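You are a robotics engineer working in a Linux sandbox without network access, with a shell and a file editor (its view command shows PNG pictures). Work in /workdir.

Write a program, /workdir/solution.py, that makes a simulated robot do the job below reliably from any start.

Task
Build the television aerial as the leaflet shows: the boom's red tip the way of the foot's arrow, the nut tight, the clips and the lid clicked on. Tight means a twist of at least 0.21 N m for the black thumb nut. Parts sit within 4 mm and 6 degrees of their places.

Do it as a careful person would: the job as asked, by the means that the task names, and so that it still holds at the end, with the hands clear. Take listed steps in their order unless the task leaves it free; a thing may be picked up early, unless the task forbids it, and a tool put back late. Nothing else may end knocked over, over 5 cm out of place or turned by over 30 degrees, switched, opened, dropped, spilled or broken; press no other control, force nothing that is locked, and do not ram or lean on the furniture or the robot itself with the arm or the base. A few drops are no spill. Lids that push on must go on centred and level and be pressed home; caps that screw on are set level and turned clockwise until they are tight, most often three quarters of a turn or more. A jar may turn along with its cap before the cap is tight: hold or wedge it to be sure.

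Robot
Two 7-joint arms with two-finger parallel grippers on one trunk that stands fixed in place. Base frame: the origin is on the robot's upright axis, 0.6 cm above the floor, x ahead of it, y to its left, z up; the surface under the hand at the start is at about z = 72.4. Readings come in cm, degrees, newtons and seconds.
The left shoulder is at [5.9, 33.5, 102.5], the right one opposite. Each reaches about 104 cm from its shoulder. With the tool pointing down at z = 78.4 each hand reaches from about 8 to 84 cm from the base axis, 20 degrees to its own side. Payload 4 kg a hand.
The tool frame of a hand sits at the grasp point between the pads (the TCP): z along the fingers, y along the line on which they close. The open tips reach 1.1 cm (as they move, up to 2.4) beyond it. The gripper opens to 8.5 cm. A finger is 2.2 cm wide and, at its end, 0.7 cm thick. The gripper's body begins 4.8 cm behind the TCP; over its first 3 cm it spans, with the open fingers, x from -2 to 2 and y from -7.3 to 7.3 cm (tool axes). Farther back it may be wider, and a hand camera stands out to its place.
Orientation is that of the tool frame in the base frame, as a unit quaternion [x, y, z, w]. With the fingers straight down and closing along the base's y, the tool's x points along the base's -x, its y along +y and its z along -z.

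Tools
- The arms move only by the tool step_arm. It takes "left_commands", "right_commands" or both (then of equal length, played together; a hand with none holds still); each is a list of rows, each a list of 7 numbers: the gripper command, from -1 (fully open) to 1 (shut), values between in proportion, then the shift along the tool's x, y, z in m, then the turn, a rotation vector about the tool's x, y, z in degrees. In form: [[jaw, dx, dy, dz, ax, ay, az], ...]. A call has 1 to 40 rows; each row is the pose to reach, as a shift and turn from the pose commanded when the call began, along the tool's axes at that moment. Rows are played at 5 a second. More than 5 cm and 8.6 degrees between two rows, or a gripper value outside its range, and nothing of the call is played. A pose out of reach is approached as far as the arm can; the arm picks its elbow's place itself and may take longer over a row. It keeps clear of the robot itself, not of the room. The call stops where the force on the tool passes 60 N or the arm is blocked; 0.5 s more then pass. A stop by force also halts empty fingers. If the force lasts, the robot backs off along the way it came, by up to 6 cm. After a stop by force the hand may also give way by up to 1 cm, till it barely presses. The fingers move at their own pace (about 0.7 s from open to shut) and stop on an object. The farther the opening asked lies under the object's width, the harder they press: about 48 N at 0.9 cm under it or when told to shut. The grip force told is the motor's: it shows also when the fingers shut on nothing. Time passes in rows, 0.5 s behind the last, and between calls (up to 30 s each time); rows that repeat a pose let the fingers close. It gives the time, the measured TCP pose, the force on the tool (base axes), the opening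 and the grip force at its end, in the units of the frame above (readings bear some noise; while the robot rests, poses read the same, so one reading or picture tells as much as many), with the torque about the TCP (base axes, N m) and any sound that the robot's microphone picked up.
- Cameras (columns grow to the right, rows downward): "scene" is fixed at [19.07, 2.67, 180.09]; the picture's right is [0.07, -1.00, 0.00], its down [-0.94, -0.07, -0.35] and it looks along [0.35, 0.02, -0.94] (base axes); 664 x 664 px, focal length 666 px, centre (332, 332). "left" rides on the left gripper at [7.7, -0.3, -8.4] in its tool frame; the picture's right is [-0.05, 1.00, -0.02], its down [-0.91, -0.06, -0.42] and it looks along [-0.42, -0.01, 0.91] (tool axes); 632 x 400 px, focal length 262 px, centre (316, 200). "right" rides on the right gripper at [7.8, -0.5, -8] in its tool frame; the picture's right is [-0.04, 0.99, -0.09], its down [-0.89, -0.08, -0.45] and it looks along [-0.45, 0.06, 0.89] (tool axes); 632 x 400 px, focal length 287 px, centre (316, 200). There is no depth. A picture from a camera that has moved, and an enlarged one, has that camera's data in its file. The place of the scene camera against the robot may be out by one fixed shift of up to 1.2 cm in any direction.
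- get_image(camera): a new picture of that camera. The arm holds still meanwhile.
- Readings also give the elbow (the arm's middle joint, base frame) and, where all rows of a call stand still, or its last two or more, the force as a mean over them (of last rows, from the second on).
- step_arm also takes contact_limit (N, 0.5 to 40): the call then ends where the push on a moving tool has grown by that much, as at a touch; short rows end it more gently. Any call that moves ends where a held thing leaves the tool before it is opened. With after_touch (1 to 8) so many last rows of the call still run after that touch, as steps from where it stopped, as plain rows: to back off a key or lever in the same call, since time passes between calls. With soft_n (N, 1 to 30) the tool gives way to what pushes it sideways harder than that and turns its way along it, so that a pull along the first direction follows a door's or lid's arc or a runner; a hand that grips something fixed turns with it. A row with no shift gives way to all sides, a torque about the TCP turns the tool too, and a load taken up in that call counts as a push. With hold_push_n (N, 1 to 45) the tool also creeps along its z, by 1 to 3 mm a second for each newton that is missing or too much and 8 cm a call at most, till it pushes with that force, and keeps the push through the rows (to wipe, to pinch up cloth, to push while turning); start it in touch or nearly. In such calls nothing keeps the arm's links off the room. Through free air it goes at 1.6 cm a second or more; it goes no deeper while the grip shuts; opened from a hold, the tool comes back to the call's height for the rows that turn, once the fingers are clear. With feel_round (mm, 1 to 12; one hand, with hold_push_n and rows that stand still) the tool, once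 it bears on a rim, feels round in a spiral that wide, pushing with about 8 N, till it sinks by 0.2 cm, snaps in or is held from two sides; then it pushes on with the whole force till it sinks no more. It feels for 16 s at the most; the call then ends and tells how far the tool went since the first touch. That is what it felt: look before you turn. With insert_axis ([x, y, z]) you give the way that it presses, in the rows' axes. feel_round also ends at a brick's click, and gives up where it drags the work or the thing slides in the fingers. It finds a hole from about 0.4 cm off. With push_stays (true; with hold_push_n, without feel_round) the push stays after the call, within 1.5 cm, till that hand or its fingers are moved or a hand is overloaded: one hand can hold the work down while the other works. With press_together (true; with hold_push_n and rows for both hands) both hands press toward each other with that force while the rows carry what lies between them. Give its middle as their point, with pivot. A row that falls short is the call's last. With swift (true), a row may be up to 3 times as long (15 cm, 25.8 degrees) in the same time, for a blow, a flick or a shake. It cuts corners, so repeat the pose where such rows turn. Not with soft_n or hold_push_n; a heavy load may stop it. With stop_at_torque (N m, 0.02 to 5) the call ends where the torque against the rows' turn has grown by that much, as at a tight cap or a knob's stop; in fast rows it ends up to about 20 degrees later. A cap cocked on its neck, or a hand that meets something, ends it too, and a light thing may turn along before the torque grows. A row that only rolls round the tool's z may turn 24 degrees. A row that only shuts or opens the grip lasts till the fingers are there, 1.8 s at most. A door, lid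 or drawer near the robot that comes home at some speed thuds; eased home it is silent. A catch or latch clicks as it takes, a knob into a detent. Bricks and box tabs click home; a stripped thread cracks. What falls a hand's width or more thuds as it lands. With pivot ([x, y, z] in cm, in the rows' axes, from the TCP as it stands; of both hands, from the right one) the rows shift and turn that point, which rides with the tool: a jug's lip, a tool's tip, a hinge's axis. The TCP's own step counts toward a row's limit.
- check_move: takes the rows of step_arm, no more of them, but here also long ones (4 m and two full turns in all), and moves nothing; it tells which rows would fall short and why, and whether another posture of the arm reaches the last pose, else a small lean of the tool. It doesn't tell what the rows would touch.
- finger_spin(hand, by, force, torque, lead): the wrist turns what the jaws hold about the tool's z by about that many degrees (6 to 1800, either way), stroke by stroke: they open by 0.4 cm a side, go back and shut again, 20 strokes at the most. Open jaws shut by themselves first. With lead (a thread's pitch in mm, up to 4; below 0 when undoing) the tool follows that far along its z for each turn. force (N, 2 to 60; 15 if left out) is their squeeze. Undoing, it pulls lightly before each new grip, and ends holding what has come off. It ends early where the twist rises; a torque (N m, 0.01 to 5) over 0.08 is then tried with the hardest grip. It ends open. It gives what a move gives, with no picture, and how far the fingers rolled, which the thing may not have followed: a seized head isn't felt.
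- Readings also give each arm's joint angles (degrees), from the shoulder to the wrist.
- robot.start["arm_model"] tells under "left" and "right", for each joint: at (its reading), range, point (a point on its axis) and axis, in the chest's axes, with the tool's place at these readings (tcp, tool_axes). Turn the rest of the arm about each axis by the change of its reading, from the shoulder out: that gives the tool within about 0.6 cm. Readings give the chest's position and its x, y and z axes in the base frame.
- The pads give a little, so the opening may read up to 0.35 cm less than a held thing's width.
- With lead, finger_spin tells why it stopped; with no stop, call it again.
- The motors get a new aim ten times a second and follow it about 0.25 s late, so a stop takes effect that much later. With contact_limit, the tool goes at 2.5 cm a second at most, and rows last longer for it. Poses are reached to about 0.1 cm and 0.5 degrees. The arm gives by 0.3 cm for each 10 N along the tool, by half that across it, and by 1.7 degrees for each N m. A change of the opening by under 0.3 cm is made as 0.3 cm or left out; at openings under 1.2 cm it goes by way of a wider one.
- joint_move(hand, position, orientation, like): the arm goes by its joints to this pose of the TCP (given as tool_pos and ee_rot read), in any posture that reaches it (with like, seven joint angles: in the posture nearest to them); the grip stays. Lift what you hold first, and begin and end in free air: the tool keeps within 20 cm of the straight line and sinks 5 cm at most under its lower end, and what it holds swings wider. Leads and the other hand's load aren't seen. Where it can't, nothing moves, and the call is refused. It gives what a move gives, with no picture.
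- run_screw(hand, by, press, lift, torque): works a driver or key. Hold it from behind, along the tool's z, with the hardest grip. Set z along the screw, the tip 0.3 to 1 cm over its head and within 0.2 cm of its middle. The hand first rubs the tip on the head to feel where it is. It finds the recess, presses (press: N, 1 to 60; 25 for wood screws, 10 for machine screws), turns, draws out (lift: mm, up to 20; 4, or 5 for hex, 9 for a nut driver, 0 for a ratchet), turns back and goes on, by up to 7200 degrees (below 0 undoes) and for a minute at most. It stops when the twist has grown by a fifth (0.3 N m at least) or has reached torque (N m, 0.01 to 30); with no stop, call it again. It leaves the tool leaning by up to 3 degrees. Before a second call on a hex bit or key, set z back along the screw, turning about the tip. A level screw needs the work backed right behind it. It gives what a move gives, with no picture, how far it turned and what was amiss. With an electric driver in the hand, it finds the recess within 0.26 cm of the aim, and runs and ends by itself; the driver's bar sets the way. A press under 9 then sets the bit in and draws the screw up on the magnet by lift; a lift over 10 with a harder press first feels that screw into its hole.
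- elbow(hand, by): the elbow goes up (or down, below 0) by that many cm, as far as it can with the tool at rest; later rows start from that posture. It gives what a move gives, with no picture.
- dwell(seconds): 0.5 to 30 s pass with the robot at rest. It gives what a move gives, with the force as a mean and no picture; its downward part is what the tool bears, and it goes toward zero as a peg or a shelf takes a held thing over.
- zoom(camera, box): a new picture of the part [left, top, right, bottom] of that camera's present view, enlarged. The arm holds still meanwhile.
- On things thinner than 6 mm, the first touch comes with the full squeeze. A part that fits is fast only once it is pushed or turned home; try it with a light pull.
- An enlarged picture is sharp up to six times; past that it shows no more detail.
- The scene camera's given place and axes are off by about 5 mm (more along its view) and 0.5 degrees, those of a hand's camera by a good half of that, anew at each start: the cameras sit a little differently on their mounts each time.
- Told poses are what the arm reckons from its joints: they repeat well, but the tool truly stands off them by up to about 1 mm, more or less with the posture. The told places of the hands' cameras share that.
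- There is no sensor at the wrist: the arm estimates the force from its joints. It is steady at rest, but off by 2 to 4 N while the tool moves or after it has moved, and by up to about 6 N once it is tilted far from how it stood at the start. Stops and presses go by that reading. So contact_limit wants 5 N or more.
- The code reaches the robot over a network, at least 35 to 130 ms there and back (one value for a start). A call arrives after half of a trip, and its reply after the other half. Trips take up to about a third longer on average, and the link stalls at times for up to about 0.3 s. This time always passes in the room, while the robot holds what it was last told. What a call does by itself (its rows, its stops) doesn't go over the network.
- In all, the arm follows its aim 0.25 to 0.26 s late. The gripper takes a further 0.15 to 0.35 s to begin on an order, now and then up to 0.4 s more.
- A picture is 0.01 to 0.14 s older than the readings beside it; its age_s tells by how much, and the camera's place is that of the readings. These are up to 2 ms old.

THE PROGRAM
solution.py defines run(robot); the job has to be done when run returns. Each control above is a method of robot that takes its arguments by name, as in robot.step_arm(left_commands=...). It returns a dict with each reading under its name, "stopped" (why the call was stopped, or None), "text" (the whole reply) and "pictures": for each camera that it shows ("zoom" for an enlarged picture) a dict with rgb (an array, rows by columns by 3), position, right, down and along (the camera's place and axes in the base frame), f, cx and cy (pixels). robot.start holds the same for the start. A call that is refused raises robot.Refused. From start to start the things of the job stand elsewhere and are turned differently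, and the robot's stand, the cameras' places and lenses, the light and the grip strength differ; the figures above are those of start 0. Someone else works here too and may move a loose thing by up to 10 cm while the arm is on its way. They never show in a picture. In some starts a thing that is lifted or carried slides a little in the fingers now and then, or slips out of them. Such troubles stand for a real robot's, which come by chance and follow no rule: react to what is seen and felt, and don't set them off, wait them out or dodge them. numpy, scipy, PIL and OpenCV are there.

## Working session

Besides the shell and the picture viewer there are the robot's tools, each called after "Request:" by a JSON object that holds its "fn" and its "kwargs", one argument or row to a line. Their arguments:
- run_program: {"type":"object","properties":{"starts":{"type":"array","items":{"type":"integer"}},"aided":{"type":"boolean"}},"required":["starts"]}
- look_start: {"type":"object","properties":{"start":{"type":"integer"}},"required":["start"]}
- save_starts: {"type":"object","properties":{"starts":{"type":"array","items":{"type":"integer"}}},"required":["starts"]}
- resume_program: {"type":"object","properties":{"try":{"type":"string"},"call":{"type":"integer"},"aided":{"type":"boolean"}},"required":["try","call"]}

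Start 0 reads:
time: 0.0
left_tool_pos: [51.14, 18.32, 102.41]
left_ee_rot: [0.0, 1.0, 0.0, 0.0]
left_contact_force: [0.0, 0.0, 0.0]
left_torque: [0.0, 0.0, 0.0]
left_width: 8.51
left_grasp_force: 0.0
left_joint angles: [-10.9, 31.4, -48.8, 79.0, 23.5, 79.9, 142.3]
left_elbow: [26.99, 37.77, 138.59]
right_tool_pos: [48.05, -25.42, 102.34]
right_ee_rot: [0.0, 1.0, 0.0, 0.001]
right_contact_force: [0.0, 0.0, 0.0]
right_torque: [0.0, 0.0, 0.0]
right_width: 8.51
right_grasp_force: 0.1
right_joint angles: [-25.4, 26.0, -53.5, 88.4, 21.3, 76.3, 149.6]
right_elbow: [21.9, -41.4, 140.51]
chest position: [-0.0, 0.01, 102.48]
chest axes: [[1.0, 0.0002, 0.0], [-0.0002, 1.0, 0.0], [0.0, 0.0, 1.0]]
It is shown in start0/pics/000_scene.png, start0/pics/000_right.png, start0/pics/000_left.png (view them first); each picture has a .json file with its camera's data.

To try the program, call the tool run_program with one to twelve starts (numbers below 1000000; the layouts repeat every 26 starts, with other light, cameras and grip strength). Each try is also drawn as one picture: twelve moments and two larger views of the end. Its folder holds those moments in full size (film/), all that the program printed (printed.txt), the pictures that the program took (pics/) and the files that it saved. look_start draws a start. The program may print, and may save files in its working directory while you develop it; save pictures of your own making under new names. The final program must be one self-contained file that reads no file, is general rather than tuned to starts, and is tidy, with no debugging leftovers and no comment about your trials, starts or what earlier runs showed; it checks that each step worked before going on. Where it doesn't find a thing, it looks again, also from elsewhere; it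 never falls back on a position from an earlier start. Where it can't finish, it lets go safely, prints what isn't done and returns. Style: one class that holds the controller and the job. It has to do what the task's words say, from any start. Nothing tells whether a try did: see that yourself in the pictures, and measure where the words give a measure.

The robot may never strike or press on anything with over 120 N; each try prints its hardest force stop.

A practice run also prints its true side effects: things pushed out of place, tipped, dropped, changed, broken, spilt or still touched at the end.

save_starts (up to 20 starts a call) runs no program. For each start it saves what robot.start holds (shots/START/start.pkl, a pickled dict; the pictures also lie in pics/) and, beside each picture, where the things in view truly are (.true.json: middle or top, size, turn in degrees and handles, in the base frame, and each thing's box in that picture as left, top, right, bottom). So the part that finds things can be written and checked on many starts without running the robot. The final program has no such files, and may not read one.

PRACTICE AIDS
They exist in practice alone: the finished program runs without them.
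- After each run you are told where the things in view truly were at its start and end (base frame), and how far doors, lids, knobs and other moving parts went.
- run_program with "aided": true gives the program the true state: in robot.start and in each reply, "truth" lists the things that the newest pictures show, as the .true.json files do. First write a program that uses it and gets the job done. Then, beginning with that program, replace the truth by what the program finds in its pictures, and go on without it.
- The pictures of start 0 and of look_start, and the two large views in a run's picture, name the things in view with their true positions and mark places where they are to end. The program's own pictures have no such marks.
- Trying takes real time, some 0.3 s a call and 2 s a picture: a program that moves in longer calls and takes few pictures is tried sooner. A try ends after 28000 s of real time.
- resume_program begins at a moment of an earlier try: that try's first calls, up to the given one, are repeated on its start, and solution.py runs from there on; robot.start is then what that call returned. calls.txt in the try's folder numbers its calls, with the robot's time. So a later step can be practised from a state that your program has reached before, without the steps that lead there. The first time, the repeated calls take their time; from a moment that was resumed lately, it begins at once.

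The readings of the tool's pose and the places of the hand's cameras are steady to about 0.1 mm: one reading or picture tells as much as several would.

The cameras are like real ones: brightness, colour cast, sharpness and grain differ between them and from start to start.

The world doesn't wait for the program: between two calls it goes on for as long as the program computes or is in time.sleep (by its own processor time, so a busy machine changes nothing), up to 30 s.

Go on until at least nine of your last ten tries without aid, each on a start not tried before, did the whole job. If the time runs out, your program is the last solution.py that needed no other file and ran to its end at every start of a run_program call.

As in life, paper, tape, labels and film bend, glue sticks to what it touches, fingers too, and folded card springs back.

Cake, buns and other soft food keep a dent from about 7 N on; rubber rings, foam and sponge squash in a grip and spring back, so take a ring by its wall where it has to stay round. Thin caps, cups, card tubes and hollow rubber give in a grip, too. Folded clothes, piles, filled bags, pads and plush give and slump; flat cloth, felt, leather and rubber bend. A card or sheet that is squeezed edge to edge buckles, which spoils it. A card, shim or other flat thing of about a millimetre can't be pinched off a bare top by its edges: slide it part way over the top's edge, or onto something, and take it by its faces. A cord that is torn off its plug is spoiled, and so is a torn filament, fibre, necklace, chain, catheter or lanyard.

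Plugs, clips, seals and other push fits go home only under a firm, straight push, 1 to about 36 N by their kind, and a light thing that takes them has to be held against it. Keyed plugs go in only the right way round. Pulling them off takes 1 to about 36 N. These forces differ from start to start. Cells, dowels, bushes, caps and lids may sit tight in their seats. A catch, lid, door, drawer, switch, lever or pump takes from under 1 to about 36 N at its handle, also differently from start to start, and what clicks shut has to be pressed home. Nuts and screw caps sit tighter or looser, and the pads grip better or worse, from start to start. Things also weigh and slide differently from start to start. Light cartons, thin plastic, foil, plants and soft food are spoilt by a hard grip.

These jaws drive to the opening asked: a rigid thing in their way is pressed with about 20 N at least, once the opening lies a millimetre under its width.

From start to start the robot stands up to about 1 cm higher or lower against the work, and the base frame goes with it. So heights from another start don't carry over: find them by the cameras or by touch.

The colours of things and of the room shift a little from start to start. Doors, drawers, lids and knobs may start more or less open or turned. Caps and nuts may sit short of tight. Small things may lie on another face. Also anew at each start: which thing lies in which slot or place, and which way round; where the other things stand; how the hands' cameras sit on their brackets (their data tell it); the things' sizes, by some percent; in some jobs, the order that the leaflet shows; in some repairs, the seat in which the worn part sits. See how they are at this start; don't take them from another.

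```bash
cd /workdir; ls -laR . | head -50; cat start0/pics/*.json; nproc; free -g; python3 -V
```

```text
.:
total 16
drwxr-xr-x  4 agent agent 4096 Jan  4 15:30 .
drwxr-xr-x 22 root  root  4096 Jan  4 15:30 ..
drwxr-xr-x  2 agent agent 4096 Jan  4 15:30 pics
drwxr-xr-x  3 agent agent 4096 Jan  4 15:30 start0

./pics:
total 8
drwxr-xr-x 2 agent agent 4096 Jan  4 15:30 .
drwxr-xr-x 4 agent agent 4096 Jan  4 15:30 ..

./start0:
total 12
drwxr-xr-x 3 agent agent 4096 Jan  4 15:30 .
drwxr-xr-x 4 agent agent 4096 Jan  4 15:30 ..
drwxr-xr-x 2 agent agent 4096 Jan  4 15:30 pics

./start0/pics:
total 1328
drwxr-xr-x 2 agent agent   4096 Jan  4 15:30 .
drwxr-xr-x 3 agent agent   4096 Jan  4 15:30 ..
-rw-r--r-- 1 agent agent    197 Jan  1  1970 000_left.json
-rw-r--r-- 1 agent agent 302096 Jan  1  1970 000_left.png
-rw-r--r-- 1 agent agent    194 Jan  1  1970 000_right.json
-rw-r--r-- 1 agent agent 333036 Jan  1  1970 000_right.png
-rw-r--r-- 1 agent agent    193 Jan  1  1970 000_scene.json
-rw-r--r-- 1 agent agent 696853 Jan  1  1970 000_scene.png
{"position": [43.56, 18.08, 110.85], "right": [0.0546, 0.9983, 0.0176], "down": [0.9061, -0.0569, 0.4193], "along": [0.4197, -0.0069, -0.9077], "f": 261.9, "cx": 316.0, "cy": 200.0, "age_s": 0.095}{"position": [40.21, -25.86, 110.3], "right": [0.0437, 0.9948, 0.092], "down": [0.8886, -0.0807, 0.4515], "along": [0.4566, 0.062, -0.8875], "f": 286.9, "cx": 316.0, "cy": 200.0, "age_s": 0.097}{"position": [19.07, 2.67, 180.09], "right": [0.0693, -0.9976, 0.0], "down": [-0.9353, -0.065, -0.3479], "along": [0.347, 0.0241, -0.9375], "f": 665.7, "cx": 332.0, "cy": 332.0, "age_s": 0.103}2
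               total        used        free      shared  buff/cache   available
Mem:               3           0           3           0           0           3
Swap:              0           0           0
Python 3.13.15
```

View /workdir/start0/pics/000_scene.png

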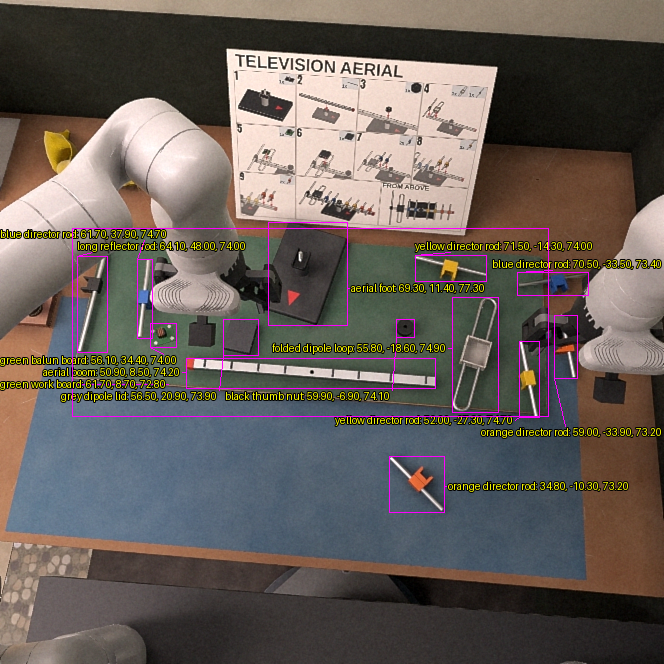

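View /workdir/start0/pics/000_right.png

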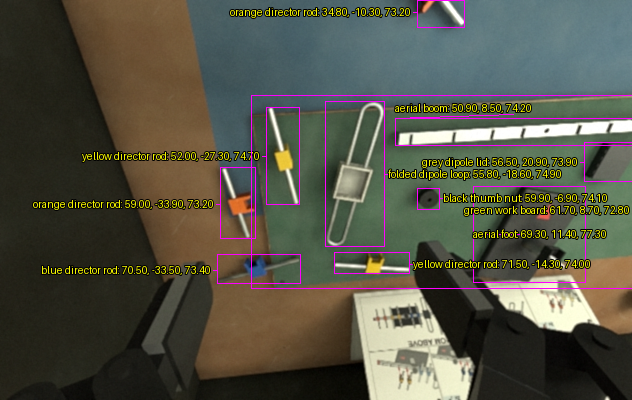

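View /workdir/start0/pics/000_left.png

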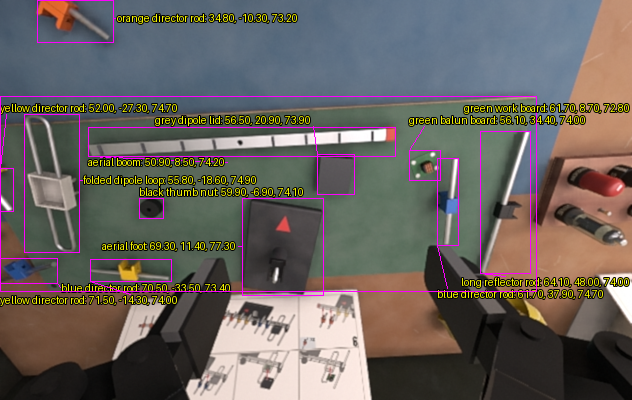

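Request:
{"fn": "save_starts", "kwargs": {
  "starts": [0,1,2,3,4,5,6,7,8,9,10,11,12]
}}

```text
shots/0: start.pkl, pics/000_scene.true.json, pics/000_right.true.json, pics/000_left.true.json
shots/1: start.pkl, pics/000_scene.true.json, pics/000_right.true.json, pics/000_left.true.json
shots/2: start.pkl, pics/000_scene.true.json, pics/000_right.true.json, pics/000_left.true.json
shots/3: start.pkl, pics/000_scene.true.json, pics/000_right.true.json, pics/000_left.true.json
shots/4: start.pkl, pics/000_scene.true.json, pics/000_right.true.json, pics/000_left.true.json
shots/5: start.pkl, pics/000_scene.true.json, pics/000_right.true.json, pics/000_left.true.json
shots/6: start.pkl, pics/000_scene.true.json, pics/000_right.true.json, pics/000_left.true.json
shots/7: start.pkl, pics/000_scene.true.json, pics/000_right.true.json, pics/000_left.true.json
shots/8: start.pkl, pics/000_scene.true.json, pics/000_right.true.json, pics/000_left.true.json
shots/9: start.pkl, pics/000_scene.true.json, pics/000_right.true.json, pics/000_left.true.json
shots/10: start.pkl, pics/000_scene.true.json, pics/000_right.true.json, pics/000_left.true.json
shots/11: start.pkl, pics/000_scene.true.json, pics/000_right.true.json, pics/000_left.true.json
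shots/12: start.pkl, pics/000_scene.true.json, pics/000_right.true.json, pics/000_left.true.json
```

```bash
cd /workdir; cat > solution.py <<'E'
def run(robot):
    print(robot.start.keys())
    print(robot.start['text'])
    print([m for m in dir(robot) if not m.startswith('_')])
    for box in ([220,40,500,240],[228,60,338,170],[300,65,410,175],[385,70,495,180],[228,120,338,230],[300,125,410,235],[380,130,490,240],[260,215,370,325],[430,290,560,420],[130,280,240,390],[180,320,320,420],[370,440,460,530]):
        r=robot.zoom(camera='scene',box=box)
        print(r['text'], r['pictures']['zoom']['rgb'].shape)
E
```

```text
(no output)
```

Request:
{"fn": "run_program", "kwargs": {
  "starts": [0],
  "aided": true
}}

```text
start 0: the program ran to its end; ended at 1 s after 12 calls; force stops 0; side effects: none; picture: runs/002_start0/film.png
truly, at the start (base frame, cm): aerial foot middle [69.3, 11.4, 77.3], turned 166.0 degrees; aerial boom middle [50.9, 8.5, 74.2], turned 90.0 degrees; green balun board middle [56.1, 34.4, 74.0], turned -158.0 degrees; black thumb nut middle [59.9, -6.9, 74.1], turned 111.0 degrees; long reflector rod middle [64.1, 48.0, 74.0], turned -89.0 degrees; folded dipole loop middle [55.8, -18.6, 74.9], turned -104.0 degrees; grey dipole lid middle [56.5, 20.9, 73.9], turned -98.0 degrees; blue director rod middle [61.7, 37.9, 74.7], turned -87.0 degrees; blue director rod middle [70.5, -33.5, 73.4], turned -100.0 degrees; yellow director rod middle [71.5, -14.3, 74.0], turned -11.0 degrees; yellow director rod middle [52.0, -27.3, 74.7], turned -80.0 degrees; orange director rod middle [34.8, -10.3, 73.2], turned 138.0 degrees; orange director rod middle [59.0, -33.9, 73.2], turned -82.0 degrees; green work board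 middle [61.7, 8.7, 72.8], turned -90.0 degrees
truly, at the end (base frame, cm): aerial foot middle [69.3, 11.4, 77.3], turned 166.0 degrees; aerial boom middle [50.9, 8.5, 74.2], turned 90.0 degrees; green balun board middle [56.1, 34.4, 74.0], turned -158.0 degrees; black thumb nut middle [59.9, -6.9, 74.1], turned 111.0 degrees; long reflector rod middle [64.1, 48.0, 74.0], turned -89.0 degrees; folded dipole loop middle [55.8, -18.6, 74.9], turned -104.0 degrees; grey dipole lid middle [56.5, 20.9, 73.9], turned -98.0 degrees; blue director rod middle [61.7, 37.9, 74.7], turned -87.0 degrees; blue director rod middle [70.5, -33.5, 73.4], turned -100.0 degrees; yellow director rod middle [71.5, -14.3, 74.0], turned -11.0 degrees; yellow director rod middle [52.0, -27.3, 74.7], turned -80.0 degrees; orange director rod middle [34.8, -10.3, 73.2], turned 138.0 degrees; orange director rod middle [59.0, -33.9, 73.2], turned -82.0 degrees; green work board middle [61.7, 8.7, 72.8], turned -90.0 degrees
dict_keys(['stopped', 'text', 'time', 'left_tool_pos', 'left_ee_rot', 'left_contact_force', 'left_torque', 'left_width', 'left_grasp_force', 'left_joint angles', 'left_elbow', 'right_tool_pos', 'right_ee_rot', 'right_contact_force', 'right_torque', 'right_width', 'right_grasp_force', 'right_joint angles', 'right_elbow', 'chest position', 'chest axes', 'truth', 'pictures', 'arm_model'])
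time: 0.0
left_tool_pos: [51.14, 18.32, 102.41]
left_ee_rot: [0.0, 1.0, 0.0, 0.0]
left_contact_force: [0.0, 0.0, 0.0]
left_torque: [0.0, 0.0, 0.0]
left_width: 8.51
left_grasp_force: 0.0
left_joint angles: [-10.9, 31.4, -48.8, 79.0, 23.5, 79.9, 142.3]
left_elbow: [26.99, 37.77, 138.59]
right_tool_pos: [48.05, -25.42, 102.34]
right_ee_rot: [0.0, 1.0, 0.0, 0.001]
right_contact_force: [0.0, 0.0, 0.0]
right_torque: [0.0, 0.0, 0.0]
right_width: 8.51
right_grasp_force: 0.1
right_joint angles: [-25.4, 26.0, -53.5, 88.4, 21.3, 76.3, 149.6]
right_elbow: [21.9, -41.4, 140.51]
chest position: [-0.0, 0.01, 102.48]
chest axes: [[1.0, 0.0002, 0.0], [-0.0002, 1.0, 0.0], [0.0, 0.0, 1.0]]
['Refused', 'start']
2.37 times; it has an f, cx and cy of its own (664, 664, 3)
6.04 times; it has an f, cx and cy of its own (664, 664, 3)
6.04 times; it has an f, cx and cy of its own (664, 664, 3)
6.04 times; it has an f, cx and cy of its own (664, 664, 3)
6.04 times; it has an f, cx and cy of its own (664, 664, 3)
6.04 times; it has an f, cx and cy of its own (664, 664, 3)
6.04 times; it has an f, cx and cy of its own (664, 664, 3)
6.04 times; it has an f, cx and cy of its own (664, 664, 3)
5.11 times; it has an f, cx and cy of its own (664, 664, 3)
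6.04 times; it has an f, cx and cy of its own (664, 664, 3)
4.74 times; it has an f, cx and cy of its own (664, 664, 3)
7.38 times; it has an f, cx and cy of its own (664, 664, 3)
```

```bash
cd /workdir; ls -R runs | head -80; ls -R shots/0; cat shots/0/pics/000_scene.true.json; python3 -c "
import pickle
d=pickle.load(open('shots/0/start.pkl','rb'))
print(d.keys()); print(d['arm_model'])"
```

```text
runs:
002_start0

runs/002_start0:
calls.txt
film
film.png
pics
printed.txt
solution.py

runs/002_start0/film:
00_0s.png
01_0s.png
02_0s.png
03_0s.png
04_0s.png
05_0s.png
06_1s.png
07_1s.png
08_1s.png
09_1s.png
10_1s.png
11_1s.png

runs/002_start0/pics:
000_left.json
000_left.png
000_right.json
000_right.png
000_scene.json
000_scene.png
001_zoom.json
001_zoom.png
002_zoom.json
002_zoom.png
003_zoom.json
003_zoom.png
004_zoom.json
004_zoom.png
005_zoom.json
005_zoom.png
006_zoom.json
006_zoom.png
007_zoom.json
007_zoom.png
008_zoom.json
008_zoom.png
009_zoom.json
009_zoom.png
010_zoom.json
010_zoom.png
011_zoom.json
011_zoom.png
012_zoom.json
012_zoom.png
shots/0:
pics
start.pkl

shots/0/pics:
000_left.json
000_left.png
000_left.true.json
000_right.json
000_right.png
000_right.true.json
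000_scene.json
000_scene.png
000_scene.true.json
{"time_s": 0.0, "things": [{"name": "aerial foot", "centre": [69.3, 11.4, 77.3], "size": [17.3, 11.2, 8.2], "yaw": 166.0, "tilt": 0, "foot_top_z": [73.2, 81.4], "box": [268, 222, 347, 325]}, {"name": "aerial boom", "centre": [50.9, 8.5, 74.2], "size": [41.3, 1.7, 2.0], "yaw": 90.0, "tilt": 0, "foot_top_z": [73.2, 75.1], "box": [186, 358, 435, 388]}, {"name": "green balun board", "centre": [56.1, 34.4, 74.0], "size": [3.3, 3.9, 1.6], "yaw": -158.0, "tilt": 0, "foot_top_z": [73.2, 74.8], "box": [150, 323, 176, 347]}, {"name": "black thumb nut", "centre": [59.9, -6.9, 74.1], "size": [2.8, 2.8, 1.8], "yaw": 111.0, "tilt": 0, "foot_top_z": [73.2, 75.0], "box": [396, 319, 414, 337]}, {"name": "long reflector rod", "centre": [64.1, 48.0, 74.0], "size": [1.6, 24.4, 3.1], "yaw": -89.0, "tilt": 90, "foot_top_z": [73.2, 74.8], "box": [77, 256, 107, 352]}, {"name": "folded dipole loop", "centre": [55.8, -18.6, 74.9], "size": [4.1, 21.3, 3.4], "yaw": -104.0, "tilt": 0, "foot_top_z": [73.2, 76.6], "box": [452, 297, 498, 412]}, {"name": "grey dipole lid", "centre": [56.5, 20.9, 73.9], "size": [4.7, 5.3, 1.4], "yaw": -98.0, "tilt": 0, "foot_top_z": [73.2, 74.6], "box": [223, 319, 258, 355]}, {"name": "blue director rod", "centre": [61.7, 37.9, 74.7], "size": [1.6, 14.2, 3.1], "yaw": -87.0, "tilt": 0, "foot_top_z": [73.2, 76.2], "box": [137, 259, 152, 338]}, {"name": "blue director rod", "centre": [70.5, -33.5, 73.4], "size": [1.6, 14.2, 3.1], "yaw": -100.0, "tilt": 88, "foot_top_z": [71.9, 74.9], "box": [517, 272, 588, 295]}, {"name": "yellow director rod", "centre": [71.5, -14.3, 74.0], "size": [1.6, 12.7, 3.1], "yaw": -11.0, "tilt": 90, "foot_top_z": [73.2, 74.8], "box": [415, 255, 486, 281]}, {"name": "yellow director rod", "centre": [52.0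, -27.3, 74.7], "size": [1.6, 12.7, 3.1], "yaw": -80.0, "tilt": 0, "foot_top_z": [73.2, 76.2], "box": [519, 341, 539, 417]}, {"name": "orange director rod", "centre": [34.8, -10.3, 73.2], "size": [1.6, 11.2, 3.1], "yaw": 138.0, "tilt": 90, "foot_top_z": [72.4, 74.0], "box": [389, 456, 444, 512]}, {"name": "orange director rod", "centre": [59.0, -33.9, 73.2], "size": [1.6, 11.2, 3.1], "yaw": -82.0, "tilt": 90, "foot_top_z": [72.4, 74.0], "box": [554, 315, 577, 378]}, {"name": "green work board", "centre": [61.7, 8.7, 72.8], "size": [79.5, 29.1, 0.8], "yaw": -90.0, "tilt": 0, "foot_top_z": [72.4, 73.2], "box": [72, 228, 548, 416]}]}dict_keys(['stopped', 'text', 'time', 'left_tool_pos', 'left_ee_rot', 'left_contact_force', 'left_torque', 'left_width', 'left_grasp_force', 'left_joint angles', 'left_elbow', 'right_tool_pos', 'right_ee_rot', 'right_contact_force', 'right_torque', 'right_width', 'right_grasp_force', 'right_joint angles', 'right_elbow', 'chest position', 'chest axes', 'pictures', 'arm_model'])
{'left': {'at': [-10.86, 31.43, -48.77, 79.05, 23.46, 79.87, 142.28], 'range': [[-175.0, 175.0], [-126.0, 126.0], [-175.0, 175.0], [2.0, 145.0], [-175.0, 175.0], [-117.0, 117.0], [-175.0, 175.0]], 'point': [[6.0, 33.0, -12.84], [5.9, 33.53, 0.0], [16.55, 36.22, 17.95], [27.0, 37.8, 36.15], [42.91, 24.75, 32.75], [51.15, 18.35, 30.89], [51.14, 18.33, 14.15]], 'axis': [[0.0, 0.0, -1.0], [-0.1883, 0.9821, 0.0], [0.5121, 0.0982, 0.8533], [0.5061, 0.7682, -0.3921], [0.7787, -0.6025, -0.1753], [0.6119, 0.7909, -0.0002], [0.0003, -0.0005, -1.0]], 'slides': [False, False, False, False, False, False, False], 'tcp': [51.15, 18.33, -0.06], 'tool_axes': [[-1.0, 0.0002, -0.0003], [0.0002, 1.0, -0.0005], [0.0003, -0.0005, -1.0]]}, 'right': {'at': [-25.39, 26.04, -53.45, 88.42, 21.29, 76.26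, 149.63], 'range': [[-175.0, 175.0], [-126.0, 126.0], [-175.0, 175.0], [2.0, 145.0], [-175.0, 175.0], [-117.0, 117.0], [-175.0, 175.0]], 'point': [[6.0, -33.0, -12.84], [5.77, -33.49, 0.0], [13.84, -38.02, 18.9], [21.93, -41.44, 38.03], [39.15, -30.67, 33.33], [48.03, -25.45, 30.82], [48.03, -25.43, 14.07]], 'axis': [[0.0, 0.0, 1.0], [0.4288, 0.9034, 0.0], [-0.3966, 0.1882, -0.8985], [-0.3967, 0.8475, 0.3527], [-0.8385, -0.4909, 0.2365], [-0.5053, 0.8629, -0.0001], [-0.001, -0.0004, 1.0]], 'slides': [False, False, False, False, False, False, False], 'tcp': [48.05, -25.42, -0.13], 'tool_axes': [[-1.0, 0.0003, -0.001], [0.0003, 1.0, 0.0004], [0.001, 0.0004, -1.0]]}}
```

View /workdir/runs/002_start0/film.png

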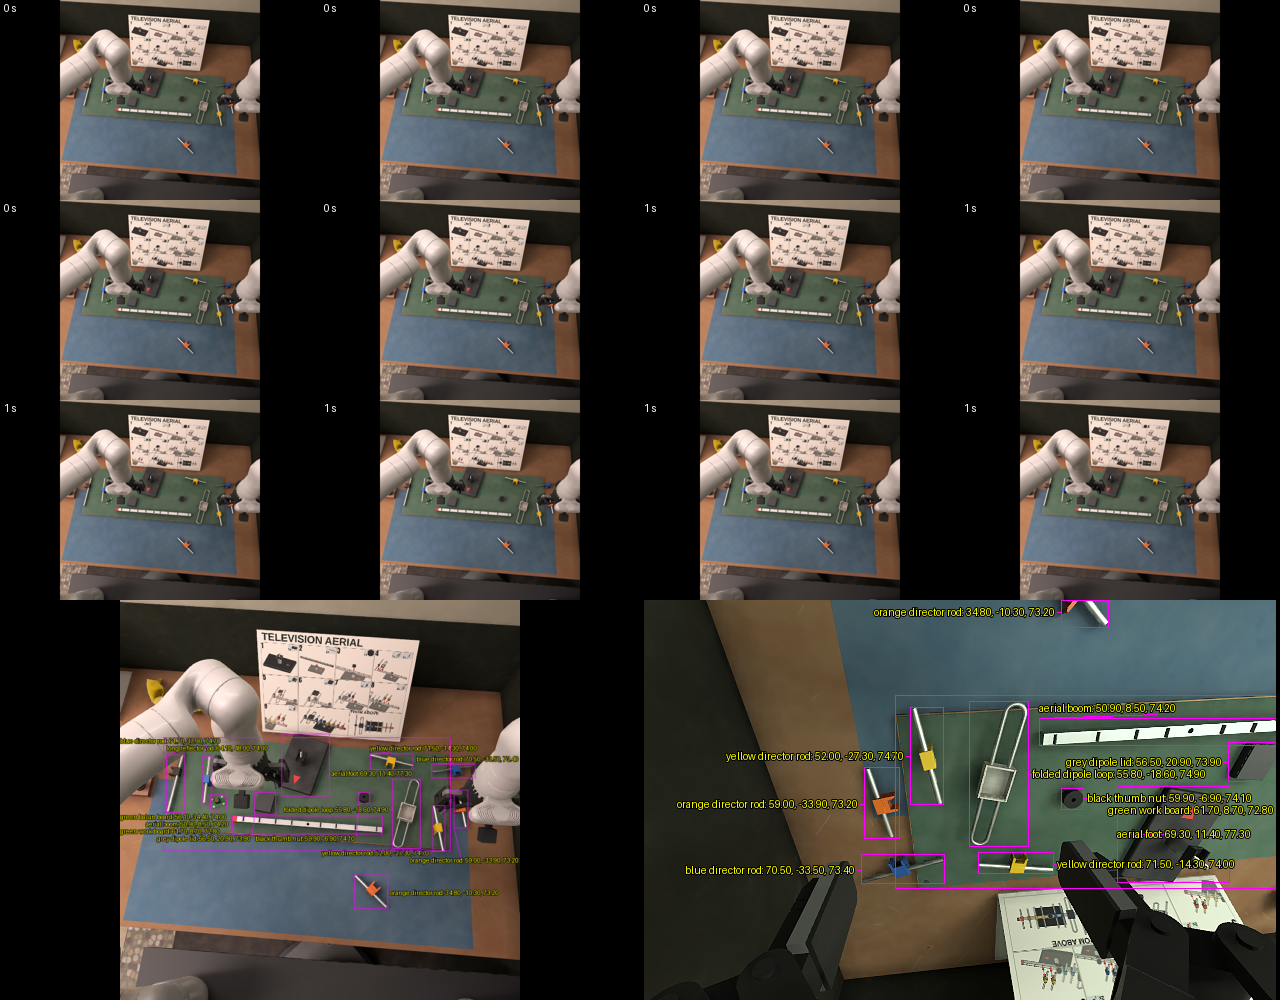

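```bash
cd /workdir; mkdir -p tmp; cat > mont.py <<'E'
import sys, cv2, numpy as np
def mont(ims, cols, size=None):
    if size: ims=[cv2.resize(i,(size,int(size*i.shape[0]/i.shape[1])),interpolation=cv2.INTER_AREA if size<i.shape[1] else cv2.INTER_CUBIC) for i in ims]
    h=max(i.shape[0] for i in ims); w=max(i.shape[1] for i in ims)
    rows=(len(ims)+cols-1)//cols
    o=np.zeros((rows*h,cols*w,3),np.uint8)
    for k,i in enumerate(ims):
        o[k//cols*h:k//cols*h+i.shape[0],k%cols*w:k%cols*w+i.shape[1]]=i
    return o
if __name__=='__main__':
    out,cols,size=sys.argv[1],int(sys.argv[2]),int(sys.argv[3])
    cv2.imwrite(out,mont([cv2.imread(f) for f in sys.argv[4:]],cols,size))
E
P=runs/002_start0/pics; python3 mont.py tmp/a.png 3 0 $P/00[2-7]_zoom.png; python3 mont.py tmp/b.png 3 500 $P/001_zoom.png $P/00[89]_zoom.png $P/01*_zoom.png
```

```text
(no output)
```

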